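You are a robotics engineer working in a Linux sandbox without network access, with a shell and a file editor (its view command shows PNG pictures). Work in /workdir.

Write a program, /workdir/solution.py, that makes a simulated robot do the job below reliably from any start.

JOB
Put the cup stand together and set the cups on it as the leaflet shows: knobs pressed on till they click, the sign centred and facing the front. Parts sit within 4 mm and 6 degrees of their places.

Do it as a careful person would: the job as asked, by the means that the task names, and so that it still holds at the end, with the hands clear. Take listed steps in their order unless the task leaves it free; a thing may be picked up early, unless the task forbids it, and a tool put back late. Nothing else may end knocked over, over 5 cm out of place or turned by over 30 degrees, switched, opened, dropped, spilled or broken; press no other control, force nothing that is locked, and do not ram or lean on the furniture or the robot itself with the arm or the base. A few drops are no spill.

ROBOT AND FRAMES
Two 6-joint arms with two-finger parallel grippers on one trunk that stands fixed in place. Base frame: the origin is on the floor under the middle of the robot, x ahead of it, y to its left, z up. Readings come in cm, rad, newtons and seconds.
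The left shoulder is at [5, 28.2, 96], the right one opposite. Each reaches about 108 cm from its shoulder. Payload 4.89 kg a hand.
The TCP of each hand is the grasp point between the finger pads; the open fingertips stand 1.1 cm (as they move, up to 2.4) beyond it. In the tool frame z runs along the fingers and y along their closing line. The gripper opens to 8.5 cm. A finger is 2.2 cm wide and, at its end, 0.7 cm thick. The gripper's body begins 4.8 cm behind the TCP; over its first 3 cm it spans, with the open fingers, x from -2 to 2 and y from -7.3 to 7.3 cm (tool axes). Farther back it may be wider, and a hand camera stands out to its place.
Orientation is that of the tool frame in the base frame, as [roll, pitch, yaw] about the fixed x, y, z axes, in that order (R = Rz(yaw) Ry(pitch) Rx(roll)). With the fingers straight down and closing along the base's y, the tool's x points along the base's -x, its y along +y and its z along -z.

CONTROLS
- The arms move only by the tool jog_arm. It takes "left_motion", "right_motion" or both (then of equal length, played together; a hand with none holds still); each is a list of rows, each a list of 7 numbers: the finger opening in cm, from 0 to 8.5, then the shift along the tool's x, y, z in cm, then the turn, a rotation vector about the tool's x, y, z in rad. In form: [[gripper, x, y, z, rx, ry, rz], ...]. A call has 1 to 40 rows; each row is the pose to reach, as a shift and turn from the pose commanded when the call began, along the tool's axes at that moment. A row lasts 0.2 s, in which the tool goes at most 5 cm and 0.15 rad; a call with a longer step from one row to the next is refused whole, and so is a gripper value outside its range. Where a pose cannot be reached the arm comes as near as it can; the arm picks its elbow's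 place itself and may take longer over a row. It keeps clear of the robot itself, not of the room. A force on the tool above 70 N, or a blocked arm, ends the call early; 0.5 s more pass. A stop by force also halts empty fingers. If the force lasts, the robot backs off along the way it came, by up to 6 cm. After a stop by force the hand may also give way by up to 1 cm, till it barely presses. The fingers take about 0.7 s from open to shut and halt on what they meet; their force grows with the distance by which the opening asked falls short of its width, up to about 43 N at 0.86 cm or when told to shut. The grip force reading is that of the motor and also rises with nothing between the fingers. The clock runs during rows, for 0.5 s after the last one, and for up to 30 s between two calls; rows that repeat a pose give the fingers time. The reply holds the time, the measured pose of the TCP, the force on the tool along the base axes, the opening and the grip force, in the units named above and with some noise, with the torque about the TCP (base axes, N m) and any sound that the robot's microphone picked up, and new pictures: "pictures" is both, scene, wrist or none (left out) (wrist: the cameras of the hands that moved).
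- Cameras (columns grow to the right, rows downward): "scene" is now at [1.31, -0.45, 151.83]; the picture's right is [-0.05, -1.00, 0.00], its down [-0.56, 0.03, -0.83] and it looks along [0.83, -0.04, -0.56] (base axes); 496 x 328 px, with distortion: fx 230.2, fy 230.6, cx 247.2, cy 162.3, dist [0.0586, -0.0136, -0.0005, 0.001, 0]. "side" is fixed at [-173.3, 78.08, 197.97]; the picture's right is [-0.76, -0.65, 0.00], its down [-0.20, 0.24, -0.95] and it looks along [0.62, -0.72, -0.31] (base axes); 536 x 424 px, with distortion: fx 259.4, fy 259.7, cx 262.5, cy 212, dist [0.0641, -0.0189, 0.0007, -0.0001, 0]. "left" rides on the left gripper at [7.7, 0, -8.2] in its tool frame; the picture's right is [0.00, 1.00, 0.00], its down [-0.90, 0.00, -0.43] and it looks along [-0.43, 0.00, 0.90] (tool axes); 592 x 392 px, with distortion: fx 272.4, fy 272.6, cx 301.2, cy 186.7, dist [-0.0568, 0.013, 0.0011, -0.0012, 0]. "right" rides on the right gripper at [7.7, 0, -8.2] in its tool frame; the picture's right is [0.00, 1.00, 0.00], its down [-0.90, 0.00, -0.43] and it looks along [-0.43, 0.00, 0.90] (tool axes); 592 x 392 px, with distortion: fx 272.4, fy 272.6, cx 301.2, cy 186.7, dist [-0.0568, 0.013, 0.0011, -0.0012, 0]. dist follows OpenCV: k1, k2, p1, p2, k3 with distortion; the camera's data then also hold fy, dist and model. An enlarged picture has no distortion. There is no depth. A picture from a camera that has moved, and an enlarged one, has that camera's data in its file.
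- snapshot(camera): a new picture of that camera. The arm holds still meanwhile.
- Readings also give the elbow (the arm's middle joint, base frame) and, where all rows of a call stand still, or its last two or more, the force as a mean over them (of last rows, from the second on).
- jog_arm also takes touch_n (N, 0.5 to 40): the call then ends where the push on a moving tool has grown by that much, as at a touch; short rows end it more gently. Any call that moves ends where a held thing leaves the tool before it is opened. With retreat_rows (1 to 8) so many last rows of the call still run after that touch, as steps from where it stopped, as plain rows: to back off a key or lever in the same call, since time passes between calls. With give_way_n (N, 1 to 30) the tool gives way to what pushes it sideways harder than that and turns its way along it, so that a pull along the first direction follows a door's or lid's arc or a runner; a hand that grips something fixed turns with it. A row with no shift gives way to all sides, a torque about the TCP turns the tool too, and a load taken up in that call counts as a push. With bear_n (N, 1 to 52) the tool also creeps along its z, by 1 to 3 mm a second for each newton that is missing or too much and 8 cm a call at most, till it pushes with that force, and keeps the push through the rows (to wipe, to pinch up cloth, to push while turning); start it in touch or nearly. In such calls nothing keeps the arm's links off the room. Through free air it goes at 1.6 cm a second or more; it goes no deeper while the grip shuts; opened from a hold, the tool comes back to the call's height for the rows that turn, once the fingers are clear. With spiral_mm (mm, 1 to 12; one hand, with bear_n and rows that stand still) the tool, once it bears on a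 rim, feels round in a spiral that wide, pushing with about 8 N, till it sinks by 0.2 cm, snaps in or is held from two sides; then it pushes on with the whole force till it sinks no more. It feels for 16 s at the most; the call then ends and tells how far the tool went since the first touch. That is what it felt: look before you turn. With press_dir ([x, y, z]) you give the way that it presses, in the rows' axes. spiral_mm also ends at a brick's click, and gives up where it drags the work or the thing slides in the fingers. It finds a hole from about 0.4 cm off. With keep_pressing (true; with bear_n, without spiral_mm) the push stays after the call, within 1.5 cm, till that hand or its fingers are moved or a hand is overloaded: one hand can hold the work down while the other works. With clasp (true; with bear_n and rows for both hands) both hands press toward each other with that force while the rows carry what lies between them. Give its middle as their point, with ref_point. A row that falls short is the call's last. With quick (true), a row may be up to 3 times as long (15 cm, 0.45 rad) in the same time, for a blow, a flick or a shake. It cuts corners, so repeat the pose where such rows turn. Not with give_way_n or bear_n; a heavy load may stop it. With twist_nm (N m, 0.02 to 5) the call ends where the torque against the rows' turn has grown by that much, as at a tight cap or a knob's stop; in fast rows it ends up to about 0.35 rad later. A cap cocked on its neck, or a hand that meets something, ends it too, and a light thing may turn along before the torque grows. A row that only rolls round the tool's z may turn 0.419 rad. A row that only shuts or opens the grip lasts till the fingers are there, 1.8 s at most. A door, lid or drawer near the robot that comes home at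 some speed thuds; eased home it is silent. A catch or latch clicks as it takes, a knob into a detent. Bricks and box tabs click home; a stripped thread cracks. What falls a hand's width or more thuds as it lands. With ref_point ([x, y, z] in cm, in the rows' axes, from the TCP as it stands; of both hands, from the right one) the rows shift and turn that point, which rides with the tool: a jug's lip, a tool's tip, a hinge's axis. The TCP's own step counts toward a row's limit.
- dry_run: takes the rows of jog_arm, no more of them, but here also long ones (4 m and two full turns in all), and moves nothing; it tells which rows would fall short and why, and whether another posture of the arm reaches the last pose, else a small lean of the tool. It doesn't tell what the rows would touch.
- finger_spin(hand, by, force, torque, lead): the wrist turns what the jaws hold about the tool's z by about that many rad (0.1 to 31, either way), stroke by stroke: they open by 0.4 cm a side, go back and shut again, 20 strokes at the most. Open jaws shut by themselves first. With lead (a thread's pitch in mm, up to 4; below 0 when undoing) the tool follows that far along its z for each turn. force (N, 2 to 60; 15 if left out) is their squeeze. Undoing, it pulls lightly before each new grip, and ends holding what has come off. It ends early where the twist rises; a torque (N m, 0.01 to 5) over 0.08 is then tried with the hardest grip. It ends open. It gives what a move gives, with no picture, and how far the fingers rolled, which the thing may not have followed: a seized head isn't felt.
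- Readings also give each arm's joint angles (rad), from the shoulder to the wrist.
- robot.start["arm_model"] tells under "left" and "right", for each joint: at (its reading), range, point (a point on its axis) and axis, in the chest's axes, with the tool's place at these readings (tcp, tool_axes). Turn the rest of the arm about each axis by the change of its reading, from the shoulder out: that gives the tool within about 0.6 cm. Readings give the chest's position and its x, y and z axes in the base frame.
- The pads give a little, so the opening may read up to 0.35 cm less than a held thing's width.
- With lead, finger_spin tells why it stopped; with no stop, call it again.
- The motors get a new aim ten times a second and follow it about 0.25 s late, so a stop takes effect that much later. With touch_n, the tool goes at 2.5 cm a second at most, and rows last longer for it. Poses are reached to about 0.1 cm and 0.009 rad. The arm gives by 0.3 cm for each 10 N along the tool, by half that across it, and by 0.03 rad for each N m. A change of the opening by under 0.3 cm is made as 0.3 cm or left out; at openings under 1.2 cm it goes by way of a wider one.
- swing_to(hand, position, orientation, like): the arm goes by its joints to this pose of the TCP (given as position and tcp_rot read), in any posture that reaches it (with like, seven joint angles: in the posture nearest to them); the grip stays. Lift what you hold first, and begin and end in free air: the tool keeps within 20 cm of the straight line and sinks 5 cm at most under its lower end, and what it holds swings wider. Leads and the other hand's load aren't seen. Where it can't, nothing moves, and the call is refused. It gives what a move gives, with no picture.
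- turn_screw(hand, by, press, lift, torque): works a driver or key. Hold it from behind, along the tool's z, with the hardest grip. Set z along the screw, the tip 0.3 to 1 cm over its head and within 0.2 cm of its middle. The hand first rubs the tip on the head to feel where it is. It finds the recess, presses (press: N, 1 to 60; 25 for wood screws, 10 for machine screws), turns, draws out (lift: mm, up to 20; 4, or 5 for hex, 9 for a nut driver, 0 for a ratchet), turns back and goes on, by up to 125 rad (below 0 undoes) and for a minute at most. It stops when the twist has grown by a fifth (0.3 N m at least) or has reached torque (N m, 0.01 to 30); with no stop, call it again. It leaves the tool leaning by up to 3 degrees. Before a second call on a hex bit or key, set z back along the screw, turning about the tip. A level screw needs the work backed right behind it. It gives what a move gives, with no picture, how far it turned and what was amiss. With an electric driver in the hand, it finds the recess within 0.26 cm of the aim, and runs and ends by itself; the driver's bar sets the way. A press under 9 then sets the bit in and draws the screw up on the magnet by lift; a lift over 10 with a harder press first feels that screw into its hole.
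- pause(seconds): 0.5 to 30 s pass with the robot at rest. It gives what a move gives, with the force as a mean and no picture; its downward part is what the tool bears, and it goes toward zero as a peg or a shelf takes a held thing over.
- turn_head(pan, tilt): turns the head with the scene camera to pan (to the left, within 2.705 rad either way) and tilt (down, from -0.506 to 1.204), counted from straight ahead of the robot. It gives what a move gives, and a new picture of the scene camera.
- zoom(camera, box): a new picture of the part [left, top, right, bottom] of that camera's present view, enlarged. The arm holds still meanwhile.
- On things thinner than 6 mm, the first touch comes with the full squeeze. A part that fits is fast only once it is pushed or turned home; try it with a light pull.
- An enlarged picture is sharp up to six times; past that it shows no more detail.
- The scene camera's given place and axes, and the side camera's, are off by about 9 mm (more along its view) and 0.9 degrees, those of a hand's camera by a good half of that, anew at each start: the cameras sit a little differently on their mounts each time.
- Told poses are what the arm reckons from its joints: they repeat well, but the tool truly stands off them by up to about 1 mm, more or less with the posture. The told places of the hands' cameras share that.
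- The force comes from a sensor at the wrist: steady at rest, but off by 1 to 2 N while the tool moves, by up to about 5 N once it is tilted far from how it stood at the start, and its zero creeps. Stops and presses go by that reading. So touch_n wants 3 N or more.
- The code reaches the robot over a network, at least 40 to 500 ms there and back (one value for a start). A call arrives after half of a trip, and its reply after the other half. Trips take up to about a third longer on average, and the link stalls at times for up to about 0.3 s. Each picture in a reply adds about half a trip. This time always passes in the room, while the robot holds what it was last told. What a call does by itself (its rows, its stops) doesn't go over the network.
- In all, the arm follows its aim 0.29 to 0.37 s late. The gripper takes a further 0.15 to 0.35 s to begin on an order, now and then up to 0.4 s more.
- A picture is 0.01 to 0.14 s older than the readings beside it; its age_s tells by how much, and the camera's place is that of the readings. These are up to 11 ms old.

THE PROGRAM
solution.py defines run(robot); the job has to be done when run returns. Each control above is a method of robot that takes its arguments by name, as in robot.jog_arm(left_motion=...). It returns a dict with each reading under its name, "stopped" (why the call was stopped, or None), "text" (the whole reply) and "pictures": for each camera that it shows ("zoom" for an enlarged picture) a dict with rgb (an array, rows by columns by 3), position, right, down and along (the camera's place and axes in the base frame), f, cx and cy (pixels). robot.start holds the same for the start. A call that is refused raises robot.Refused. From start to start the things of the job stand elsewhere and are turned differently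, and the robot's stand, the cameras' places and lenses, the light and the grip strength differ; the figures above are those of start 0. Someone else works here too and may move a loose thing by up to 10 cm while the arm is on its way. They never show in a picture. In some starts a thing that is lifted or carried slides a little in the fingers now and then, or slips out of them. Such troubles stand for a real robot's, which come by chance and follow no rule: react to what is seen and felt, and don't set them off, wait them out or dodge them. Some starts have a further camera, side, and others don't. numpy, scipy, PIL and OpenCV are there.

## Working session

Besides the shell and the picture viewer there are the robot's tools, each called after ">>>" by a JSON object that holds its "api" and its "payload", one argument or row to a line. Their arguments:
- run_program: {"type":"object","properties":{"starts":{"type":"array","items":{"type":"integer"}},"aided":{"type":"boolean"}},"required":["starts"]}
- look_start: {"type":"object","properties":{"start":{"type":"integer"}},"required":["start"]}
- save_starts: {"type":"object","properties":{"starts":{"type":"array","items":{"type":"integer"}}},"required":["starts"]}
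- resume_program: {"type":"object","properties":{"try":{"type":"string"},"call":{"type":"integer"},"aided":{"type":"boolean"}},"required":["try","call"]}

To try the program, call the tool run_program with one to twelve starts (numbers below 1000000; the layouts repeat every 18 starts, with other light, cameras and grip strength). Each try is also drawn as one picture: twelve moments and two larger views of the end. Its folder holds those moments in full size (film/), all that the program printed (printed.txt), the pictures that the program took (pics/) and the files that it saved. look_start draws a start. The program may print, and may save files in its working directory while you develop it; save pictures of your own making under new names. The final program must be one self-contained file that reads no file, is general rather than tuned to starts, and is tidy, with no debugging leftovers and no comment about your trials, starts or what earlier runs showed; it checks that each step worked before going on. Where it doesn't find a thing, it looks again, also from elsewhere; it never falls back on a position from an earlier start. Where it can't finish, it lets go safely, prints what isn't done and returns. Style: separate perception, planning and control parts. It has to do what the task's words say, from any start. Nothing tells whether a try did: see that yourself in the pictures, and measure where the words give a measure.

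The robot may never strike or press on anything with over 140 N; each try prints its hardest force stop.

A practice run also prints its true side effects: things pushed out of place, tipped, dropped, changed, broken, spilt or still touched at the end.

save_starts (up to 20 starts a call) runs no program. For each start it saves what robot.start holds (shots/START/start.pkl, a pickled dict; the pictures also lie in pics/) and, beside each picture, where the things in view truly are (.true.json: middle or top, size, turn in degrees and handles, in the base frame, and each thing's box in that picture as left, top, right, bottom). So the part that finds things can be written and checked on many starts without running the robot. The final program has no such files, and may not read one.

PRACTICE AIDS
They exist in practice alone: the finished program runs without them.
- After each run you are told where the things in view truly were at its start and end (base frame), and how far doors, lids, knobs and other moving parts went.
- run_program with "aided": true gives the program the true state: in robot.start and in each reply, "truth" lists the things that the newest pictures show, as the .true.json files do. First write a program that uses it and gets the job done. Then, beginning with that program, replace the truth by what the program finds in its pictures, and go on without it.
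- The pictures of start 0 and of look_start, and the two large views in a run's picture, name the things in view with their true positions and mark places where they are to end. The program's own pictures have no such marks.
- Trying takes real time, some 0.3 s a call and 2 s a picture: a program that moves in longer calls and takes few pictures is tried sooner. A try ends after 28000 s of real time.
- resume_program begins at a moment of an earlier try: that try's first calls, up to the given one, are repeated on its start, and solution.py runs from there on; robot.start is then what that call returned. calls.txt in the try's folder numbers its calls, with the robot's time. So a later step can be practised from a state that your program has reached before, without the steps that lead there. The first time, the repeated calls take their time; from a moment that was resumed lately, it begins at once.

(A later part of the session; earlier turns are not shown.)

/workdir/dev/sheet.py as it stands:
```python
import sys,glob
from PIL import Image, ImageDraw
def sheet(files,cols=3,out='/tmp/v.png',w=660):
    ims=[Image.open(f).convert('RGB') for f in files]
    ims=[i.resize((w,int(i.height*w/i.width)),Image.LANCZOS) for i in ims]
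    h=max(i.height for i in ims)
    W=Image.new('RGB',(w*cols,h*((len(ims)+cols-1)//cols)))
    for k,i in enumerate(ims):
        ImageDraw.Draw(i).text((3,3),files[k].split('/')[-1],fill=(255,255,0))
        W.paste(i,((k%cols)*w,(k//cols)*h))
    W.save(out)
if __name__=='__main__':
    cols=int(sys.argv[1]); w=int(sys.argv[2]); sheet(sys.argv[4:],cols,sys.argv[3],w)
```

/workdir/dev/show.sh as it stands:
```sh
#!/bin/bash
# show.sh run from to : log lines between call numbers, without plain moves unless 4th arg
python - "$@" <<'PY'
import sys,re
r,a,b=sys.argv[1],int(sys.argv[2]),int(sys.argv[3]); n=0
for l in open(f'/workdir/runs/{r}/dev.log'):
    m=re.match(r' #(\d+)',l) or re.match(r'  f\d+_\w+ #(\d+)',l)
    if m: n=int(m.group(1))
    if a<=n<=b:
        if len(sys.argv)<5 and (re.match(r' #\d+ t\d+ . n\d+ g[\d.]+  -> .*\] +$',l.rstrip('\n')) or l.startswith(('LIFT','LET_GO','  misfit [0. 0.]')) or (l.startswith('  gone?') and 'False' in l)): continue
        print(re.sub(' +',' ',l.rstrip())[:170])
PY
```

>>> {"api": "run_program", "payload": {
  "starts": [113,115,116,117,119,120,123,125,126,127,128,129]
}}

```text
start 113: the program ran to its end; ended at 1443 s after 532 calls; force stops 0; side effects: none; picture: runs/018_start113/film.png
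truly, at the start (base frame, cm): cup stand base middle [94.4, -12.6, 74.0], turned -91.0 degrees; stepped side middle [91.8, -32.1, 80.6], turned -93.0 degrees; sign post middle [78.8, -31.5, 83.0], turned -93.0 degrees; stepped side middle [91.6, -37.7, 80.6], turned -93.0 degrees; sign post middle [78.6, -37.1, 83.0], turned -93.0 degrees; stand shelf middle [82.0, 6.9, 73.6], turned -180.0 degrees; green sipping cup middle [81.0, -46.2, 74.6], turned 179.0 degrees; green sipping cup middle [87.5, -55.1, 74.6], turned 174.0 degrees; stand shelf middle [82.7, 15.5, 73.6], turned -4.0 degrees; white sipping cup middle [87.9, -46.7, 74.6], turned -172.0 degrees; white sipping cup middle [98.5, -54.4, 74.6], turned -54.0 degrees; stand shelf middle [85.9, 27.6, 73.6], turned 13.0 degrees; red sipping cup middle [96.3, -47.0, 74.6], turned -179.0 degrees; red sipping cup middle [78.9, -53.5, 74.6], turned -170.0 degrees; cup sign middle [69.8, -44.7, 76.3], turned -95.0 degrees; black knob middle [72.6, 0.9, 74.0], turned -83.0 degrees
truly, at the end (base frame, cm): cup stand base middle [78.3, -12.5, 74.0], turned -90.0 degrees; stepped side middle [76.8, -2.5, 80.3], turned -90.0 degrees; sign post middle [88.0, -2.4, 82.9], turned -90.0 degrees; stepped side middle [76.9, -22.5, 80.3], turned -90.0 degrees; sign post middle [88.1, -22.5, 82.9], turned -90.0 degrees; stand shelf middle [82.8, -12.5, 84.8], turned 90.0 degrees; green sipping cup middle [70.7, -8.5, 79.6], turned -173.0 degrees; green sipping cup middle [70.8, -16.5, 79.6], turned -174.0 degrees; stand shelf middle [76.8, -12.5, 81.3], turned -90.0 degrees; white sipping cup middle [76.9, -8.5, 83.1], turned -128.0 degrees; white sipping cup middle [76.9, -16.5, 83.1], turned -23.0 degrees; stand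 shelf middle [70.8, -12.6, 77.8], turned -90.0 degrees; red sipping cup middle [82.9, -16.5, 86.6], turned -151.0 degrees; red sipping cup middle [82.8, -8.5, 86.6], turned -108.0 degrees; cup sign middle [88.0, -12.4, 92.9], turned -90.0 degrees; black knob middle [76.8, -2.5, 82.9], turned -24.0 degrees
calls 532 real 1476 setbacks ['#114 the knob is not where it was']

start 115: the program ran to its end; ended at 1594 s after 652 calls; force stops 0; side effects: none; picture: runs/018_start115/film.png
truly, at the start (base frame, cm): cup stand base middle [88.0, -6.5, 74.0], turned -91.0 degrees; stepped side middle [96.3, -27.2, 80.6], turned -96.0 degrees; sign post middle [83.4, -25.9, 83.0], turned -96.0 degrees; stepped side middle [95.8, -32.8, 80.6], turned -96.0 degrees; sign post middle [82.8, -31.5, 83.0], turned -96.0 degrees; stand shelf middle [84.8, 12.0, 73.6], turned 0.0 degrees; green sipping cup middle [81.2, -41.1, 74.6], turned -179.0 degrees; green sipping cup middle [87.9, -48.8, 74.6], turned 158.0 degrees; stand shelf middle [86.5, 21.5, 73.6], turned -176.0 degrees; white sipping cup middle [88.3, -40.5, 74.6], turned 180.0 degrees; white sipping cup middle [103.2, -48.8, 74.6], turned 17.0 degrees; stand shelf middle [79.4, 32.4, 73.6], turned 6.0 degrees; red sipping cup middle [103.1, -40.7, 74.6], turned 169.0 degrees; red sipping cup middle [79.9, -48.5, 74.6], turned 178.0 degrees; cup sign middle [72.0, -36.0, 76.3], turned -91.0 degrees; black knob middle [68.5, 7.2, 74.0], turned -109.0 degrees
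truly, at the end (base frame, cm): cup stand base middle [78.7, -8.1, 74.0], turned -90.0 degrees; stepped side middle [77.2, 1.9, 80.3], turned -90.0 degrees; sign post middle [88.3, -18.2, 82.9], turned -90.0 degrees; stepped side middle [77.2, -18.1, 80.3], turned -90.0 degrees; sign post middle [88.5, 2.1, 82.9], turned -90.0 degrees; stand shelf middle [77.2, -8.1, 81.3], turned -90.0 degrees; green sipping cup middle [71.1, -4.1, 79.6], turned -172.0 degrees; green sipping cup middle [71.2, -12.2, 79.6], turned 169.0 degrees; stand shelf middle [71.2, -8.1, 77.8], turned 90.0 degrees; white sipping cup middle [77.3, -4.1, 83.1], turned -172.0 degrees; white sipping cup middle [77.1, -12.2, 83.3], turned 25.0 degrees; stand shelf middle [83.2, -8.1, 84.8], turned -90.0 degrees; red sipping cup middle [83.1, -12.2, 86.6], turned 172.0 degrees; red sipping cup middle [83.1, -4.1, 86.6], turned 151.0 degrees; cup sign middle [88.4, -8.3, 93.0], turned -90.0 degrees; black knob middle [77.2, -18.1, 82.9], turned -136.0 degrees
calls 652 real 1723 setbacks ['#345 retry post', '#391 the sign found no seat', '#426 the sign found no seat', '#461 retry sign', '#467 the sign found no seat', '#474 the sign cannot be set down', '#551 the white cup is not where it was']

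start 116: the program ran to its end; ended at 1276 s after 511 calls; force stops 0; side effects: none; picture: runs/018_start116/film.png
truly, at the start (base frame, cm): cup stand base middle [86.9, -1.3, 74.0], turned -88.0 degrees; stepped side middle [86.5, -20.7, 80.6], turned -89.0 degrees; sign post middle [73.5, -20.9, 83.0], turned -89.0 degrees; stepped side middle [86.6, -26.3, 80.6], turned -89.0 degrees; sign post middle [73.6, -26.5, 83.0], turned -89.0 degrees; stand shelf middle [79.8, 17.5, 73.6], turned 1.0 degrees; green sipping cup middle [75.5, -34.6, 74.6], turned 161.0 degrees; green sipping cup middle [82.4, -44.0, 74.6], turned -161.0 degrees; stand shelf middle [79.8, 25.7, 73.6], turned 0.0 degrees; white sipping cup middle [84.7, -36.9, 74.6], turned -180.0 degrees; white sipping cup middle [98.3, -44.7, 74.6], turned 126.0 degrees; stand shelf middle [78.0, 36.0, 73.6], turned -180.0 degrees; red sipping cup middle [95.8, -36.4, 74.6], turned -176.0 degrees; red sipping cup middle [74.8, -45.7, 74.6], turned 174.0 degrees; cup sign middle [65.4, -33.0, 76.3], turned -82.0 degrees; black knob middle [71.1, 6.7, 74.0], turned -119.0 degrees
truly, at the end (base frame, cm): cup stand base middle [74.2, -2.7, 74.0], turned -83.0 degrees; stepped side middle [71.5, 7.1, 80.3], turned -83.0 degrees; sign post middle [85.1, -11.4, 82.9], turned -83.0 degrees; stepped side middle [74.0, -12.8, 80.3], turned -83.0 degrees; sign post middle [82.6, 8.4, 82.9], turned -83.0 degrees; stand shelf middle [72.8, -2.8, 81.3], turned -83.0 degrees; green sipping cup middle [67.3, -7.5, 79.6], turned 167.0 degrees; green sipping cup middle [66.3, 0.4, 79.6], turned -141.0 degrees; stand shelf middle [78.7, -2.2, 84.8], turned -83.0 degrees; white sipping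 cup middle [72.4, 1.1, 83.1], turned 155.0 degrees; white sipping cup middle [73.3, -6.8, 83.1], turned 148.0 degrees; stand shelf middle [66.8, -3.6, 77.8], turned 97.0 degrees; red sipping cup middle [79.1, -6.1, 86.6], turned -155.0 degrees; red sipping cup middle [78.1, 1.8, 86.6], turned -163.0 degrees; cup sign middle [83.8, -1.5, 92.9], turned -83.0 degrees; black knob middle [77.5, 7.8, 86.4], turned -60.0 degrees
calls 511 real 1333 setbacks []

start 117: the program ran to its end; ended at 1638 s after 625 calls; force stops 0; side effects: none; picture: runs/018_start117/film.png
truly, at the start (base frame, cm): cup stand base middle [87.9, -2.0, 74.0], turned -5.0 degrees; stepped side middle [86.8, -23.0, 80.6], turned -92.0 degrees; sign post middle [73.8, -22.6, 83.0], turned -92.0 degrees; stepped side middle [86.6, -28.6, 80.6], turned -92.0 degrees; sign post middle [73.6, -28.2, 83.0], turned -92.0 degrees; stand shelf middle [86.3, 17.8, 73.6], turned 180.0 degrees; green sipping cup middle [70.8, -36.8, 74.6], turned -178.0 degrees; green sipping cup middle [83.1, -42.4, 74.6], turned -168.0 degrees; stand shelf middle [80.5, 26.0, 73.6], turned 4.0 degrees; white sipping cup middle [83.3, -35.5, 74.6], turned 180.0 degrees; white sipping cup middle [100.1, -44.8, 74.6], turned -160.0 degrees; stand shelf middle [76.8, 38.6, 73.6], turned 9.0 degrees; red sipping cup middle [93.9, -37.6, 74.6], turned 178.0 degrees; red sipping cup middle [72.5, -46.6, 74.6], turned 179.0 degrees; cup sign middle [63.8, -33.6, 76.3], turned -93.0 degrees; black knob middle [63.6, 14.7, 74.0], turned -47.0 degrees
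truly, at the end (base frame, cm): cup stand base middle [74.8, -4.9, 74.0], turned 5.0 degrees; stepped side middle [65.0, -7.3, 80.3], turned 5.0 degrees; sign post middle [73.8, -22.6, 83.0], turned -92.0 degrees; stepped side middle [84.9, -5.5, 80.3], turned 5.0 degrees; sign post middle [65.7, -28.5, 79.2], turned -88.0 degrees; stand shelf middle [75.5, -12.4, 77.8], turned -175.0 degrees; green sipping cup middle [70.8, -36.8, 74.6], turned -178.0 degrees; green sipping cup middle [83.1, -42.4, 74.6], turned -168.0 degrees; stand shelf middle [74.4, -0.4, 84.8], turned 5.0 degrees; white sipping cup middle [83.3, -35.5, 74.6], turned 180.0 degrees; white sipping cup middle [100.1, -44.8, 74.6], turned -160.0 degrees; stand shelf middle [74.9, -6.4, 81.3], turned 5.0 degrees; red sipping cup middle [93.9, -37.6, 74.6], turned 178.0 degrees; red sipping cup middle [72.5, -46.6, 74.6], turned 179.0 degrees; cup sign middle [63.6, -33.6, 76.4], turned -93.0 degrees; black knob middle [64.5, -1.3, 86.4], turned -65.0 degrees
 many setbacks")
                                                             ^^^^^^^^^^^^^^^^^^^^^^^^^^^^^^^^^^^^^^^
RuntimeError: too many setbacks

calls 625 real 1903 setbacks ['#133 stopped in row 6 (right hand): the held thing left the tool; the commanded pose is now the meas', '#196 the side is not seen to sit well', '#347 the knob and its seat cannot be made out', '#426 the knob is not where it was put', '#498 retry post', '#508 retry post', '#518 retry post', '#528 retry post', '#528 the post does not go in', '#536 the post cannot be set down', '#625 a post was not found']

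start 119: the program ran to its end; ended at 1386 s after 585 calls; force stops 0; side effects: none; picture: runs/018_start119/film.png
truly, at the start (base frame, cm): cup stand base middle [83.4, -1.7, 74.0], turned -94.0 degrees; stepped side middle [85.8, -21.4, 80.6], turned -89.0 degrees; sign post middle [72.8, -21.6, 83.0], turned -89.0 degrees; stepped side middle [85.9, -27.0, 80.6], turned -89.0 degrees; sign post middle [72.9, -27.2, 83.0], turned -89.0 degrees; stand shelf middle [79.3, 18.1, 73.6], turned -1.0 degrees; green sipping cup middle [73.6, -34.4, 74.6], turned -169.0 degrees; green sipping cup middle [83.6, -43.5, 74.6], turned -74.0 degrees; stand shelf middle [77.5, 26.1, 73.6], turned 3.0 degrees; white sipping cup middle [81.1, -35.0, 74.6], turned -172.0 degrees; white sipping cup middle [101.3, -32.9, 74.6], turned -157.0 degrees; stand shelf middle [87.0, 38.8, 73.6], turned -8.0 degrees; red sipping cup middle [92.8, -35.8, 74.6], turned 151.0 degrees; red sipping cup middle [73.6, -44.4, 74.6], turned 50.0 degrees; cup sign middle [65.0, -35.2, 76.3], turned -95.0 degrees; black knob middle [64.2, 11.0, 74.0], turned -95.0 degrees
truly, at the end (base frame, cm): cup stand base middle [74.4, -1.6, 74.0], turned -87.0 degrees; stepped side middle [72.3, 8.3, 80.3], turned -86.0 degrees; sign post middle [84.7, -11.0, 82.9], turned -87.0 degrees; stepped side middle [73.5, -11.7, 80.3], turned -86.0 degrees; sign post middle [83.4, 9.0, 82.9], turned -87.0 degrees; stand shelf middle [72.9, -1.7, 81.3], turned -87.0 degrees; green sipping cup middle [67.1, -6.1, 79.6], turned -113.0 degrees; green sipping cup middle [66.6, 1.9, 79.6], turned -61.0 degrees; stand shelf middle [66.9, -2.1, 77.8], turned -87.0 degrees; white sipping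 cup middle [72.6, 2.3, 83.1], turned -170.0 degrees; white sipping cup middle [73.1, -5.6, 83.1], turned -141.0 degrees; stand shelf middle [78.9, -1.4, 84.8], turned -87.0 degrees; red sipping cup middle [79.1, -5.3, 86.6], turned 156.0 degrees; red sipping cup middle [78.6, 2.6, 86.6], turned 64.0 degrees; cup sign middle [84.0, -1.0, 92.9], turned -87.0 degrees; black knob middle [79.4, -11.3, 86.4], turned -178.0 degrees
calls 585 real 1566 setbacks ['#141 the side is not seen to sit well', '#188 retry side', '#202 the side is not seen to sit well', '#403 retry post', '#432 retry post']

start 120: the program ran to its end; ended at 1138 s after 457 calls; force stops 0; side effects: none; picture: runs/018_start120/film.png
truly, at the start (base frame, cm): cup stand base middle [86.0, -12.7, 74.0], turned -84.0 degrees; stepped side middle [87.3, -32.4, 80.6], turned -90.0 degrees; sign post middle [74.3, -32.4, 83.0], turned -90.0 degrees; stepped side middle [87.3, -38.0, 80.6], turned -90.0 degrees; sign post middle [74.3, -38.0, 83.0], turned -90.0 degrees; stand shelf middle [79.8, 7.0, 73.6], turned 0.0 degrees; green sipping cup middle [74.3, -44.9, 74.6], turned 174.0 degrees; green sipping cup middle [84.6, -55.8, 74.6], turned -172.0 degrees; stand shelf middle [78.3, 15.9, 73.6], turned -2.0 degrees; white sipping cup middle [83.1, -47.9, 74.6], turned -179.0 degrees; white sipping cup middle [96.6, -55.5, 74.6], turned -154.0 degrees; stand shelf middle [82.2, 28.4, 73.6], turned 1.0 degrees; red sipping cup middle [97.6, -45.8, 74.6], turned -175.0 degrees; red sipping cup middle [75.8, -54.0, 74.6], turned -180.0 degrees; cup sign middle [66.3, -42.9, 76.3], turned -97.0 degrees; black knob middle [66.9, -0.9, 74.0], turned 31.0 degrees
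truly, at the end (base frame, cm): cup stand base middle [81.3, -12.6, 74.0], turned -89.0 degrees; stepped side middle [79.8, -2.6, 80.3], turned -89.0 degrees; sign post middle [91.0, -2.4, 82.9], turned -89.0 degrees; stepped side middle [80.0, -22.6, 80.3], turned -89.0 degrees; sign post middle [91.2, -22.6, 82.9], turned -89.0 degrees; stand shelf middle [79.9, -12.6, 81.3], turned 90.0 degrees; green sipping cup middle [73.9, -16.7, 79.6], turned -126.0 degrees; green sipping cup middle [73.8, -8.7, 79.6], turned -156.0 degrees; stand shelf middle [85.9, -12.6, 84.8], turned 91.0 degrees; white sipping cup middle [79.9, -8.7, 83.1], turned -144.0 degrees; white sipping cup middle [80.0, -16.6, 83.1], turned -124.0 degrees; stand shelf middle [73.9, -12.7, 77.8], turned -90.0 degrees; red sipping cup middle [85.9, -16.5, 86.6], turned -173.0 degrees; red sipping cup middle [85.8, -8.6, 86.6], turned -152.0 degrees; cup sign middle [91.1, -12.3, 93.0], turned -89.0 degrees; black knob middle [86.0, -22.6, 86.4], turned 25.0 degrees
calls 457 real 1235 setbacks []

start 123: the program ran to its end; ended at 1240 s after 503 calls; force stops 0; side effects: none; picture: runs/018_start123/film.png
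truly, at the start (base frame, cm): cup stand base middle [85.6, -8.8, 74.0], turned -91.0 degrees; stepped side middle [91.6, -27.0, 80.6], turned -88.0 degrees; sign post middle [78.6, -27.5, 83.0], turned -88.0 degrees; stepped side middle [91.8, -32.6, 80.6], turned -88.0 degrees; sign post middle [78.8, -33.1, 83.0], turned -88.0 degrees; stand shelf middle [77.8, 11.8, 73.6], turned 178.0 degrees; green sipping cup middle [75.4, -40.6, 74.6], turned -172.0 degrees; green sipping cup middle [84.5, -51.1, 74.6], turned 179.0 degrees; stand shelf middle [78.4, 21.0, 73.6], turned 1.0 degrees; white sipping cup middle [84.2, -41.8, 74.6], turned -162.0 degrees; white sipping cup middle [101.8, -40.8, 74.6], turned -178.0 degrees; stand shelf middle [95.2, 34.4, 73.6], turned 1.0 degrees; red sipping cup middle [93.7, -45.2, 74.6], turned 166.0 degrees; red sipping cup middle [75.4, -48.8, 74.6], turned -136.0 degrees; cup sign middle [65.6, -38.4, 76.3], turned -91.0 degrees; black knob middle [63.6, -0.8, 74.0], turned -54.0 degrees
truly, at the end (base frame, cm): cup stand base middle [78.7, -7.7, 74.0], turned -89.0 degrees; stepped side middle [77.1, 2.3, 80.3], turned -89.0 degrees; sign post middle [88.3, 2.4, 82.9], turned -89.0 degrees; stepped side middle [77.3, -17.8, 80.3], turned -89.0 degrees; sign post middle [88.5, -17.6, 82.9], turned -89.0 degrees; stand shelf middle [71.2, -7.8, 77.8], turned 91.0 degrees; green sipping cup middle [71.3, -11.7, 79.6], turned -127.0 degrees; green sipping cup middle [71.1, -3.7, 79.6], turned -153.0 degrees; stand shelf middle [77.2, -7.8, 81.3], turned -89.0 degrees; white sipping cup middle [77.2, -3.7, 83.1], turned -150.0 degrees; white sipping cup middle [77.3, -11.7, 83.1], turned -148.0 degrees; stand shelf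 middle [83.2, -7.7, 84.8], turned -89.0 degrees; red sipping cup middle [83.2, -11.8, 86.6], turned -176.0 degrees; red sipping cup middle [83.1, -3.7, 86.6], turned -104.0 degrees; cup sign middle [88.4, -7.6, 92.9], turned -89.0 degrees; black knob middle [77.3, -17.8, 82.9], turned -68.0 degrees
calls 503 real 1326 setbacks ['#113 the base is not where it was']

start 125: the program ran to its end; ended at 1347 s after 547 calls; force stops 0; side effects: none; picture: runs/018_start125/film.png
truly, at the start (base frame, cm): cup stand base middle [85.4, -2.3, 74.0], turned -84.0 degrees; stepped side middle [86.4, -22.2, 80.6], turned -90.0 degrees; sign post middle [73.4, -22.3, 83.0], turned -90.0 degrees; stepped side middle [86.4, -27.8, 80.6], turned -90.0 degrees; sign post middle [73.4, -27.9, 83.0], turned -90.0 degrees; stand shelf middle [79.8, 17.0, 73.6], turned 0.0 degrees; green sipping cup middle [74.4, -36.6, 74.6], turned 173.0 degrees; green sipping cup middle [84.5, -43.2, 74.6], turned 175.0 degrees; stand shelf middle [83.5, 26.7, 73.6], turned -1.0 degrees; white sipping cup middle [82.9, -36.2, 74.6], turned 176.0 degrees; white sipping cup middle [98.6, -45.2, 74.6], turned 177.0 degrees; stand shelf middle [83.8, 37.6, 73.6], turned -4.0 degrees; red sipping cup middle [96.2, -36.0, 74.6], turned 142.0 degrees; red sipping cup middle [72.8, -44.1, 74.6], turned -173.0 degrees; cup sign middle [65.2, -35.7, 76.3], turned -92.0 degrees; black knob middle [67.7, 9.2, 74.0], turned -103.0 degrees
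truly, at the end (base frame, cm): cup stand base middle [74.8, -2.4, 74.0], turned -85.0 degrees; stepped side middle [72.5, 7.4, 80.3], turned -85.0 degrees; sign post middle [85.3, -11.6, 82.9], turned -85.0 degrees; stepped side middle [74.2, -12.5, 80.3], turned -85.0 degrees; sign post middle [83.6, 8.4, 82.9], turned -85.0 degrees; stand shelf middle [73.4, -2.6, 81.3], turned -85.0 degrees; green sipping cup middle [67.6, -7.0, 79.6], turned 180.0 degrees; green sipping cup middle [67.0, 1.0, 79.6], turned -169.0 degrees; stand shelf middle [67.3, -3.0, 77.8], turned -85.0 degrees; white sipping cup middle [73.0, 1.4, 83.1], turned -135.0 degrees; white sipping cup middle [73.7, -6.5, 83.1], turned -167.0 degrees; stand shelf middle [79.3, -2.0, 84.8], turned -85.0 degrees; red sipping cup middle [79.6, -6.0, 86.6], turned 161.0 degrees; red sipping cup middle [79.0, 1.9, 86.6], turned 165.0 degrees; cup sign middle [84.5, -1.8, 93.0], turned -85.0 degrees; black knob middle [78.5, 7.9, 86.4], turned -80.0 degrees
calls 547 real 1601 setbacks ['#365 retry post', '#375 retry post', '#385 retry post', '#414 retry sign']

start 126: the program ran to its end; ended at 1183 s after 443 calls; force stops 0; side effects: none; picture: runs/018_start126/film.png
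truly, at the start (base frame, cm): cup stand base middle [84.8, -3.0, 74.0], turned -96.0 degrees; stepped side middle [87.8, -22.4, 80.6], turned -86.0 degrees; sign post middle [74.8, -23.4, 83.0], turned -86.0 degrees; stepped side middle [88.2, -28.0, 80.6], turned -86.0 degrees; sign post middle [75.3, -29.0, 83.0], turned -86.0 degrees; stand shelf middle [77.2, 17.2, 73.6], turned -1.0 degrees; green sipping cup middle [72.4, -36.9, 74.6], turned -6.0 degrees; green sipping cup middle [83.9, -46.9, 74.6], turned -179.0 degrees; stand shelf middle [81.9, 27.2, 73.6], turned -4.0 degrees; white sipping cup middle [82.4, -36.6, 74.6], turned -169.0 degrees; white sipping cup middle [100.6, -43.2, 74.6], turned -2.0 degrees; stand shelf middle [75.7, 37.8, 73.6], turned -10.0 degrees; red sipping cup middle [92.7, -36.1, 74.6], turned -179.0 degrees; red sipping cup middle [75.5, -45.8, 74.6], turned 163.0 degrees; cup sign middle [64.4, -35.0, 76.3], turned -85.0 degrees; black knob middle [63.3, 6.9, 74.0], turned -104.0 degrees
truly, at the end (base frame, cm): cup stand base middle [81.6, -2.9, 74.0], turned -88.0 degrees; stepped side middle [79.8, 7.0, 80.3], turned -88.0 degrees; sign post middle [91.0, 7.4, 82.9], turned -88.0 degrees; stepped side middle [80.4, -13.0, 80.3], turned -88.0 degrees; sign post middle [91.6, -12.6, 82.9], turned -88.0 degrees; stand shelf middle [74.2, -3.1, 77.8], turned -88.0 degrees; green sipping cup middle [74.3, -7.1, 79.6], turned 70.0 degrees; green sipping cup middle [74.0, 0.9, 79.6], turned -164.0 degrees; stand shelf middle [86.1, -2.8, 84.8], turned -88.0 degrees; white sipping cup middle [80.1, 1.1, 83.1], turned -168.0 degrees; white sipping cup middle [80.2, -6.9, 83.1], turned 45.0 degrees; stand shelf middle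 [80.1, -2.9, 81.3], turned -88.0 degrees; red sipping cup middle [86.2, -6.7, 86.6], turned 155.0 degrees; red sipping cup middle [85.9, 1.3, 86.6], turned -152.0 degrees; cup sign middle [91.3, -2.7, 92.9], turned -88.0 degrees; black knob middle [86.4, -12.8, 86.4], turned -133.0 degrees
calls 443 real 1291 setbacks ['#397 the green cup is not where it was']

start 127: the program ran to its end; ended at 1269 s after 513 calls; force stops 0; side effects: none; picture: runs/018_start127/film.png
truly, at the start (base frame, cm): cup stand base middle [88.8, -8.1, 74.0], turned -87.0 degrees; stepped side middle [86.4, -27.7, 80.6], turned -89.0 degrees; sign post middle [73.4, -28.0, 83.0], turned -89.0 degrees; stepped side middle [86.5, -33.3, 80.6], turned -89.0 degrees; sign post middle [73.5, -33.6, 83.0], turned -89.0 degrees; stand shelf middle [88.5, 11.8, 73.6], turned 5.0 degrees; green sipping cup middle [76.2, -40.9, 74.6], turned -177.0 degrees; green sipping cup middle [84.3, -49.6, 74.6], turned 175.0 degrees; stand shelf middle [80.5, 21.0, 73.6], turned 3.0 degrees; white sipping cup middle [85.1, -41.1, 74.6], turned -180.0 degrees; white sipping cup middle [99.4, -42.3, 74.6], turned -157.0 degrees; stand shelf middle [83.0, 32.2, 73.6], turned 4.0 degrees; red sipping cup middle [91.9, -41.0, 74.6], turned -180.0 degrees; red sipping cup middle [76.4, -50.7, 74.6], turned -173.0 degrees; cup sign middle [64.4, -40.2, 76.3], turned -89.0 degrees; black knob middle [71.9, 1.9, 74.0], turned -2.0 degrees
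truly, at the end (base frame, cm): cup stand base middle [74.9, -9.6, 74.0], turned -86.0 degrees; stepped side middle [72.7, 0.3, 80.3], turned -86.0 degrees; sign post middle [83.9, 1.1, 82.9], turned -86.0 degrees; stepped side middle [74.1, -19.7, 80.3], turned -86.0 degrees; sign post middle [85.2, -18.9, 82.9], turned -86.0 degrees; stand shelf middle [73.4, -9.7, 81.3], turned -86.0 degrees; green sipping cup middle [67.7, -14.0, 79.6], turned -136.0 degrees; green sipping cup middle [67.1, -6.1, 79.6], turned -172.0 degrees; stand shelf middle [67.4, -10.1, 77.8], turned -86.0 degrees; white sipping cup middle [73.1, -5.7, 83.1], turned -164.0 degrees; white sipping cup middle [73.6, -13.7, 83.1], turned -121.0 degrees; stand shelf middle [79.4, -9.2, 84.8], turned -86.0 degrees; red sipping cup middle [79.1, -5.2, 86.6], turned -174.0 degrees; red sipping cup middle [79.6, -13.3, 86.6], turned -158.0 degrees; cup sign middle [84.6, -8.9, 92.9], turned -86.0 degrees; black knob middle [72.7, 0.3, 82.9], turned -17.0 degrees
calls 513 real 1370 setbacks ['#69 the knob is not where it was']

start 128: the program ran to its end; ended at 1284 s after 519 calls; force stops 0; side effects: none; picture: runs/018_start128/film.png
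truly, at the start (base frame, cm): cup stand base middle [87.3, -13.7, 74.0], turned -92.0 degrees; stepped side middle [90.2, -32.1, 80.6], turned -89.0 degrees; sign post middle [77.2, -32.3, 83.0], turned -89.0 degrees; stepped side middle [90.3, -37.7, 80.6], turned -89.0 degrees; sign post middle [77.3, -37.9, 83.0], turned -89.0 degrees; stand shelf middle [84.4, 6.0, 73.6], turned -178.0 degrees; green sipping cup middle [74.8, -45.5, 74.6], turned -180.0 degrees; green sipping cup middle [83.2, -54.5, 74.6], turned 10.0 degrees; stand shelf middle [80.5, 15.1, 73.6], turned -5.0 degrees; white sipping cup middle [84.2, -46.1, 74.6], turned 159.0 degrees; white sipping cup middle [99.5, -46.0, 74.6], turned 168.0 degrees; stand shelf middle [93.1, 29.6, 73.6], turned 176.0 degrees; red sipping cup middle [91.8, -45.5, 74.6], turned -180.0 degrees; red sipping cup middle [74.8, -53.5, 74.6], turned -180.0 degrees; cup sign middle [67.4, -44.5, 76.3], turned -94.0 degrees; black knob middle [62.7, -1.9, 74.0], turned -102.0 degrees
truly, at the end (base frame, cm): cup stand base middle [79.6, -13.6, 74.0], turned -85.0 degrees; stepped side middle [77.2, -3.8, 80.3], turned -85.0 degrees; sign post middle [88.3, -2.7, 82.9], turned -85.0 degrees; stepped side middle [79.1, -23.7, 80.3], turned -85.0 degrees; sign post middle [90.2, -22.7, 82.9], turned -85.0 degrees; stand shelf middle [78.1, -13.7, 81.3], turned -85.0 degrees; green sipping cup middle [72.5, -18.3, 79.6], turned -128.0 degrees; green sipping cup middle [71.7, -10.3, 79.6], turned 29.0 degrees; stand shelf middle [84.1, -13.2, 84.8], turned 96.0 degrees; white sipping cup middle [77.8, -9.8, 83.1], turned -166.0 degrees; white sipping cup middle [78.6, -17.7, 83.1], turned 178.0 degrees; stand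 shelf middle [72.1, -14.3, 77.8], turned 95.0 degrees; red sipping cup middle [83.8, -9.2, 86.6], turned -159.0 degrees; red sipping cup middle [84.5, -17.2, 86.6], turned -141.0 degrees; cup sign middle [89.2, -12.7, 92.9], turned -84.0 degrees; black knob middle [71.2, -4.4, 79.4], turned -108.0 degrees
calls 519 real 1363 setbacks ['#54 the fingers missed the knob', '#147 retry side', '#161 the side is not seen to sit well']

start 129: the program ran to its end; ended at 478 s after 224 calls; force stops 0; side effects: none; picture: runs/018_start129/film.png
truly, at the start (base frame, cm): cup stand base middle [90.0, 3.7, 74.0], turned -89.0 degrees; stepped side middle [86.2, -17.0, 80.6], turned -93.0 degrees; sign post middle [73.2, -16.3, 83.0], turned -93.0 degrees; stepped side middle [85.9, -22.6, 80.6], turned -93.0 degrees; sign post middle [72.9, -21.9, 83.0], turned -93.0 degrees; stand shelf middle [80.0, 22.4, 73.6], turned -3.0 degrees; green sipping cup middle [72.6, -30.8, 74.6], turned 175.0 degrees; green sipping cup middle [84.9, -38.8, 74.6], turned 177.0 degrees; stand shelf middle [77.0, 32.2, 73.6], turned 5.0 degrees; white sipping cup middle [80.5, -31.2, 74.6], turned -92.0 degrees; white sipping cup middle [103.7, -38.1, 74.6], turned 158.0 degrees; stand shelf middle [83.9, 41.3, 73.6], turned -179.0 degrees; red sipping cup middle [95.0, -32.0, 74.6], turned -153.0 degrees; red sipping cup middle [76.6, -39.4, 74.6], turned 161.0 degrees; cup sign middle [64.8, -30.0, 76.3], turned -88.0 degrees; black knob middle [73.0, 1.6, 74.0], turned -79.0 degrees
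truly, at the end (base frame, cm): cup stand base middle [90.0, 3.7, 74.0], turned -89.0 degrees; stepped side middle [86.2, -17.0, 80.6], turned -93.0 degrees; sign post middle [73.2, -16.3, 83.0], turned -93.0 degrees; stepped side middle [85.9, -22.6, 80.6], turned -93.0 degrees; sign post middle [72.9, -21.9, 83.0], turned -93.0 degrees; stand shelf middle [80.0, 22.4, 73.6], turned -3.0 degrees; green sipping cup middle [72.6, -30.8, 74.6], turned 175.0 degrees; green sipping cup middle [84.9, -38.8, 74.6], turned 177.0 degrees; stand shelf middle [77.0, 32.2, 73.6], turned 5.0 degrees; white sipping cup middle [80.5, -31.2, 74.6], turned -92.0 degrees; white sipping cup middle [103.7, -38.1, 74.6], turned 158.0 degrees; stand shelf middle [83.9, 41.3, 73.6], turned -179.0 degrees; red sipping cup middle [95.0, -32.0, 74.6], turned -153.0 degrees; red sipping cup middle [76.6, -39.4, 74.6], turned 161.0 degrees; cup sign middle [64.8, -30.0, 76.3], turned -88.0 degrees; black knob middle [73.0, 1.6, 74.0], turned -79.0 degrees
 many setbacks")
                                                             ^^^^^^^^^^^^^^^^^^^^^^^^^^^^^^^^^^^^^^^
RuntimeError: too many setbacks

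calls 224 real 432 setbacks ['#32 the base was not found', '#64 the base was not found', '#96 the base was not found', '#128 the base was not found', '#160 the base was not found', '#192 the base was not found', '#224 the base was not found']
```

```bash
cd /workdir; cat > dev/stats.py <<'EOF'
import sys,re,glob,collections,numpy as np
np.set_printoptions(precision=2,suppress=True,linewidth=200)
D=collections.defaultdict(list)
for f in sorted(glob.glob(f'/workdir/runs/{sys.argv[1]}_*/dev.log')):
    for l in open(f):
        m=re.match(r'  SEATED (\w+) (\w+) (\w+) (\d+) \[(.*?)\] toolx \[(.*?)\]',l)
        if m: D[m.group(1)].append((f.split('start')[1][:4].strip('/'),m.group(2)[0],m.group(3),int(m.group(4)),np.array(m.group(5).split(),float),np.array(m.group(6).split(),float)))
for k,v in D.items():
    d=np.array([x[4] for x in v]); print(k,len(v),'fails',sum(x[2]=='False' for x in v),'calls',collections.Counter(x[3] for x in v).most_common(),'mean',d.mean(0),'sd',d.std(0))
    if k in sys.argv[2:]:
        for x in v: print('   ',*x)
EOF
python dev/stats.py 018 side post sign
```

```text
side 28 fails 2 calls [(3, 14), (4, 13), (5, 1)] mean [-0.02  0.    0.18] sd [0.1  0.06 0.53]
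    113 r True 3 [-0.03  0.05 -0.01] [-0.   -0.96 -0.3 ]
    113 r True 4 [-0.   -0.02  0.05] [-0.   -0.99 -0.12]
    115 r True 3 [-0.01 -0.03  0.03] [ 0.   -0.9  -0.44]
    115 r True 3 [ 0.04  0.   -0.05] [ 0.   -0.96 -0.29]
    116 r True 4 [-0.02 -0.01 -0.05] [-0.   -0.96 -0.29]
    116 r True 3 [-0.03 -0.01 -0.03] [ 0. -1.  0.]
    117 r True 4 [0.01 0.09 0.04] [ 0. -1.  0.]
    117 r True 5 [-0.34 -0.21  0.28] [-0.   -0.99 -0.11]
    117 r True 4 [-0.37  0.03 -0.2 ] [ 0.   -0.99 -0.15]
    119 r True 4 [ 0.09 -0.07  0.18] [ 0.   -0.96 -0.3 ]
    119 l True 4 [ 0.02 -0.06  0.1 ] [-0. -1. -0.]
    119 r False 4 [ 0.03 -0.01  2.06] [ 0. -1.  0.]
    119 r True 4 [-0.07  0.02  0.26] [ 0.   -1.    0.02]
    119 r True 4 [-0.01  0.08  0.2 ] [ 0.   -1.    0.01]
    120 r True 3 [-0.   -0.04 -0.02] [ 0.   -0.96 -0.29]
    120 r True 3 [-0.04 -0.01  0.05] [ 0. -1. -0.]
    123 r True 3 [ 0.01  0.02 -0.02] [-0.   -0.96 -0.29]
    123 r True 3 [ 0.03 -0.   -0.04] [-0.   -0.99 -0.15]
    125 r True 4 [ 0.13 -0.   -0.08] [-0.   -0.96 -0.29]
    125 r True 3 [ 0.    0.01 -0.02] [ 0. -1. -0.]
    126 r True 4 [0.04 0.1  0.14] [ 0.   -0.96 -0.3 ]
    126 r True 3 [-0.03 -0.03 -0.04] [ 0. -1.  0.]
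    127 r True 3 [ 0.    0.04 -0.05] [ 0.   -0.96 -0.29]
    127 r True 3 [-0.04  0.01  0.  ] [ 0. -1. -0.]
    128 r True 3 [ 0.02  0.05 -0.02] [-0.   -0.96 -0.29]
    128 r False 4 [-0.08  0.04  2.06] [-0.   -0.99 -0.15]
    128 r True 4 [0.   0.05 0.36] [-0.   -0.99 -0.12]
    128 r True 3 [-0.01 -0.01 -0.03] [ 0. -1.  0.]
shelf 33 fails 0 calls [(3, 30), (4, 3)] mean [-0.01  0.01  0.01] sd [0.05 0.04 0.04]
knob 66 fails 0 calls [(3, 65), (2, 1)] mean [ 0.    0.05 -0.22] sd [0.04 0.03 0.12]
post 30 fails 10 calls [(3, 17), (6, 10), (4, 3)] mean [-0.02 -0.02  0.75] sd [0.14 0.1  1.06]
    113 r True 3 [-0.03  0.03  0.05] [-0.   -0.96 -0.3 ]
    113 r True 3 [ 0.   -0.05 -0.02] [-0. -1. -0.]
    115 r False 6 [-0.2  -0.02  2.12] [ 0.   -0.96 -0.3 ]
    115 r True 3 [ 0.04 -0.04  0.04] [-0.   -0.95 -0.3 ]
    115 r True 3 [-0.05  0.06 -0.  ] [ 0.   -0.99 -0.15]
    116 r True 3 [-0.07 -0.04 -0.01] [ 0.   -0.96 -0.3 ]
    116 r True 3 [-0.05  0.01 -0.03] [ 0. -1.  0.]
    117 r False 6 [0.04 0.28 2.3 ] [-0.   -1.    0.01]
    117 r False 6 [ 0.28 -0.09  2.34] [-0.   -1.   -0.01]
    117 r False 6 [ 0.35 -0.1   2.28] [-0.   -1.   -0.02]
    117 r False 6 [ 0.18 -0.07  2.26] [-0.   -1.   -0.02]
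    119 r False 6 [-0.07  0.29  2.36] [-0.   -0.96 -0.3 ]
    119 r True 3 [-0.05 -0.04  0.02] [ 0.   -0.95 -0.3 ]
    119 r False 6 [-0.24 -0.14  2.18] [-0. -1.  0.]
    119 r True 4 [-0.19 -0.12 -0.07] [-0. -1. -0.]
    120 r True 3 [ 0.02 -0.04  0.01] [ 0.   -0.96 -0.3 ]
    120 r True 4 [ 0.18 -0.19 -0.01] [-0.   -0.99 -0.15]
    123 r True 3 [-0.02  0.01  0.02] [-0.   -0.96 -0.3 ]
    123 r True 3 [-0.02 -0.05  0.05] [-0.   -0.99 -0.15]
    125 r True 3 [-0.11 -0.01  0.05] [ 0.   -0.96 -0.3 ]
    125 r False 6 [-0.19  0.08  2.18] [ 0.   -1.    0.02]
    125 r False 6 [-0.25 -0.06  2.26] [ 0.   -1.    0.01]
    125 r False 6 [-0.21  0.07  2.21] [ 0.   -1.    0.01]
    125 r True 4 [ 0.03  0.06 -0.13] [ 0.   -1.    0.01]
    126 l True 3 [-0.   -0.03  0.04] [-0.   -0.9  -0.43]
    126 r True 3 [ 0.01 -0.06  0.  ] [ 0.   -0.96 -0.3 ]
    127 r True 3 [ 0.04  0.   -0.04] [-0.   -0.99 -0.15]
    127 r True 3 [-0.04 -0.06 -0.02] [ 0. -1. -0.]
    128 r True 3 [-0.01 -0.07 -0.  ] [ 0.   -0.96 -0.3 ]
    128 r True 3 [-0.   -0.06 -0.  ] [ 0.   -0.99 -0.15]
sign 12 fails 2 calls [(3, 7), (4, 4), (5, 1)] mean [-0.    0.01  0.7 ] sd [0.02 0.05 1.16]
    113 r True 3 [-0.   -0.02  0.04] [ 0.99 -0.   -0.15]
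    115 r False 4 [-0.01  0.06  3.54] [ 0.99 -0.   -0.15]
    115 r True 4 [-0.02  0.12  0.38] [ 1.    0.   -0.02]
    116 l True 3 [-0.05  0.03  0.09] [-0.99  0.   -0.15]
    119 r True 3 [ 0.   -0.01  0.03] [ 0.99  0.   -0.15]
    120 r True 4 [-0.01  0.01  0.85] [-0.96 -0.    0.3 ]
    123 r True 3 [ 0.02 -0.01  0.04] [ 0.99  0.   -0.15]
    125 r False 5 [0.03 0.03 2.88] [ 0.99  0.   -0.15]
    125 r True 4 [-0.01 -0.    0.58] [ 0.99 -0.   -0.12]
    126 l True 3 [ 0.03 -0.09 -0.03] [-0.83  0.   -0.56]
    127 r True 3 [-0.03 -0.01 -0.  ] [ 0.99 -0.   -0.15]
    128 r True 3 [-0.    0.06  0.04] [-0.99 -0.    0.15]
cup 60 fails 0 calls [(3, 55), (4, 5)] mean [-0.01  0.    0.07] sd [0.03 0.03 0.05]
```

```bash
cd /workdir; dev/show.sh 018_start115 548 600 | head -70
```

```text
 f154_base #548 sup 0.66/0.54 n 458 d [-0.03 -0.02 0. 0. 0. 0.05] OK
 f155_cup #548 sup 0.93/0.92 n 61 d [-0.16 0.03 0.12 0.51 0.27 -0.01] OK
FILL white cup [-4. -1.5 8.5]
BRING white cup right cost 1.0 grip [0. 0. 3.68] tilt 0.00 white cup [-4. -1.5 8.5]
TAKE white cup right cost 1.0 grip [0. 0. 3.68] tilt 0.00
 #550 t1350 r n3 g6.7 {'touch_n': 12.5} -> [ 88.4 -40.86 81.19] op 6.66 F [0.1, 0.9, 0.1]
 f156_cup #551 sup 0.03/0.01 n 60 d [-0.21 -0.22 0. 0. 0. 0.03] BAD
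SETBACK the white cup is not where it was
LAY_DOWN
LAY_DOWN
LOOK_AGAIN
 f157_base #561 sup 0.88/0.84 n 3057 d [ 0.05 -0.14 0. 0. 0. 0.11] OK
 f158_rack #561 sup 0.93/0.82 n 259 d [ 0.03 -0. 0. 0. 0. -0.21] OK
 f159_signholder #561 sup 0.80/0.72 n 248 d [-0.04 0.24 0. 0. 0. -3.21] OK
 f160_cup #561 sup 0.88/0.87 n 129 d [-0. 0. 0. 0. 0. 2.52] OK
 f161_cup #561 sup 0.82/0.71 n 175 d [0.01 0.01 0. 0. 0. 0.92] OK
 f162_cup #561 sup 0.64/0.64 n 180 d [-0.09 0.11 0. 0. 0. -0.14] OK
SEARCH
FIND_STRAYS white cup [-4. -1.5 8.5]
 f163_cup #567 sup 0.98/0.97 n 186 d [-0.01 -0.06 0.05 -1.36 1.02 2.98] OK
 f164_cup #567 sup 0.98/0.96 n 186 d [-0. -0. 0. -0.02 0. 0.98] OK
 identify white cup [ 97.09 -41.73 73.11 0.94 -0.64 -0.93] -> [ 97.08 -41.79 73.17 -0.44 0.37 3.03] True
 things 23 missing [] empty 4
FILL white cup [-4. -1.5 8.5]
BRING white cup right cost 1.5 grip [-0.12 0. 3.68] tilt 0.15 white cup [-4. -1.5 8.5]
TAKE white cup right cost 1.5 grip [-0.12 0. 3.68] tilt 0.15
 #569 t1399 r n7 g6.7 {'touch_n': 12.5} -> [ 97.03 -41.64 81.39] op 6.73 F [1.0, 0.1, 0.6]
 f165_cup #570 sup 1.00/1.00 n 60 d [-0.01 -0.05 -0. 0.01 0.01 -1.55] OK
 #572 t1403 r n6 g6.7 {'touch_n': 5.0} -> [ 96.97 -41.75 76.85] op 6.66 F [0.3, 0.3, 0.9]
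LINE_UP white cup [-4. -1.5 8.5]
 f166_heldcup #577 sup 1.00/1.00 n 44 d [-0. -0.15 0.02 -0.05 -0.05 0.01] OK
 f167_base #577 sup 0.86/0.86 n 112 d [ 0. 0.15 0. 0. 0. -0.22] OK
INSERT white cup [-4. -1.5 8.5]
 #579 t1422 r n3 g0.0 {'touch_n': 10.0} -> [77.23 -4.15 85.98] op 4.96 F [-0.1, 0.6, -0.7]
 #580 t1424 r n10 g0.0 {'touch_n': 5.0} -> [77.26 -4.16 85.38] op 4.96 F [-0.4, 0.7, 1.6] stopped in row 7 (right hand): TOUCH
 #581 t1426 r n5 g0.0 {'bear_n': 12} -> [77.26 -4.14 85.37] op 4.96 F [-2.2, -0.6, 12.2]
 f168_heldcup #582 sup 1.00/1.00 n 39 d [ 0.03 0.01 0.04 -0.03 0.01 0.01] OK
 SEATED cup right True 4 [-0.02 0.02 0.17] toolx [ 0. -0.99 -0.15] bias [0. 0.]
SITS_WELL white cup [-4. -1.5 8.5]
 f169_base #586 sup 0.84/0.79 n 268 d [-0.05 -0.01 0. 0. 0. 0.13] OK
 f170_cup #586 sup 1.00/1.00 n 61 d [-0.02 0.03 0.24 0.15 0.69 -0.07] OK
FILL white cup [ 4. -1.5 8.5]
BRING white cup right cost 4.3 grip [-0.34 0. 3.61] tilt 0.45 white cup [ 4. -1.5 8.5]
TAKE white cup right cost 4.3 grip [-0.34 0. 3.61] tilt 0.45
 #588 t1443 r n4 g6.7 {'touch_n': 12.5} -> [102.95 -49.02 81.19] op 6.66 F [1.7, -0.3, 1.4]
 f171_cup #589 sup 0.77/0.79 n 58 d [0.04 0.07 0. 0. 0. 7.24] OK
 #591 t1447 r n6 g6.7 {'touch_n': 5.0} -> [102.98 -49.01 76.68] op 6.66 F [1.4, 0.4, 1.0]
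LINE_UP white cup [ 4. -1.5 8.5]
 f172_heldcup #596 sup 0.82/0.71 n 40 d [-0.15 -0.07 0.14 0.19 -1.13 -0.1 ] OK
 f173_base #596 sup 0.72/0.59 n 136 d [0.08 0.02 0. 0. 0. 0.02] OK
INSERT white cup [ 4. -1.5 8.5]
 #598 t1467 r n3 g0.0 {'touch_n': 10.0} -> [ 76.85 -12.21 85.91] op 4.83 F [2.1, -0.3, 0.2]
 #599 t1469 r n10 g0.0 {'touch_n': 5.0} -> [ 76.83 -12.23 85.5 ] op 4.83 F [2.1, 0.4, 2.0] stopped in row 7 (right hand): TOUCH
 #600 t1471 r n5 g0.0 {'bear_n': 12} -> [ 76.88 -12.22 85.45] op 4.83 F [3.2, -0.2, 11.8]
```

```bash
cd /workdir; dev/show.sh 018_start115 600 612 | head -14; cd runs/018_start115; python ../../dev/sheet.py 3 520 /tmp/s.png f171_* f172_* f174_* f176_* f178_* f170_* 2>&1 | tail -1; ls f17*
```

```text
 #600 t1471 r n5 g0.0 {'bear_n': 12} -> [ 76.88 -12.22 85.45] op 4.83 F [3.2, -0.2, 11.8]
 f174_heldcup #601 sup 0.80/0.70 n 31 d [-0.03 0.01 -0. 0.03 0. -0.01] OK
 SEATED cup right True 4 [-0.05 0.06 0.27] toolx [-0.01 -0.91 -0.42] bias [0. 0.]
SITS_WELL white cup [ 4. -1.5 8.5]
 f175_base #605 sup 0.75/0.69 n 323 d [-0.08 -0.02 0. 0. 0. 0.09] OK
 f176_cup #605 sup 0.79/0.68 n 61 d [ 0.05 -0.08 0.16 -1.59 -1.41 0.33] OK
FILL green cup [-4. -7.5 5. ]
BRING green cup right cost 0.7 grip [0. 0. 3.68] tilt 0.00 green cup [-4. -7.5 5. ]
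TAKE green cup right cost 0.7 grip [0. 0. 3.68] tilt 0.00
 #607 t1489 r n6 g6.7 {'touch_n': 12.5} -> [ 81.09 -41.31 81.24] op 6.66 F [0.4, 1.1, -0.2]
 f177_cup #608 sup 0.96/0.94 n 60 d [ 0.17 -0.04 0. 0. 0. -3.58] OK
 #610 t1492 r n6 g6.7 {'touch_n': 5.0} -> [ 81.34 -41.36 76.73] op 6.66 F [-0.3, 1.0, 0.1]
f170_cup.jpg
f171_cup.jpg
f172_heldcup.jpg
f173_base.jpg
f174_heldcup.jpg
f175_base.jpg
f176_cup.jpg
f177_cup.jpg
f178_heldcup.jpg
f179_base.jpg
```

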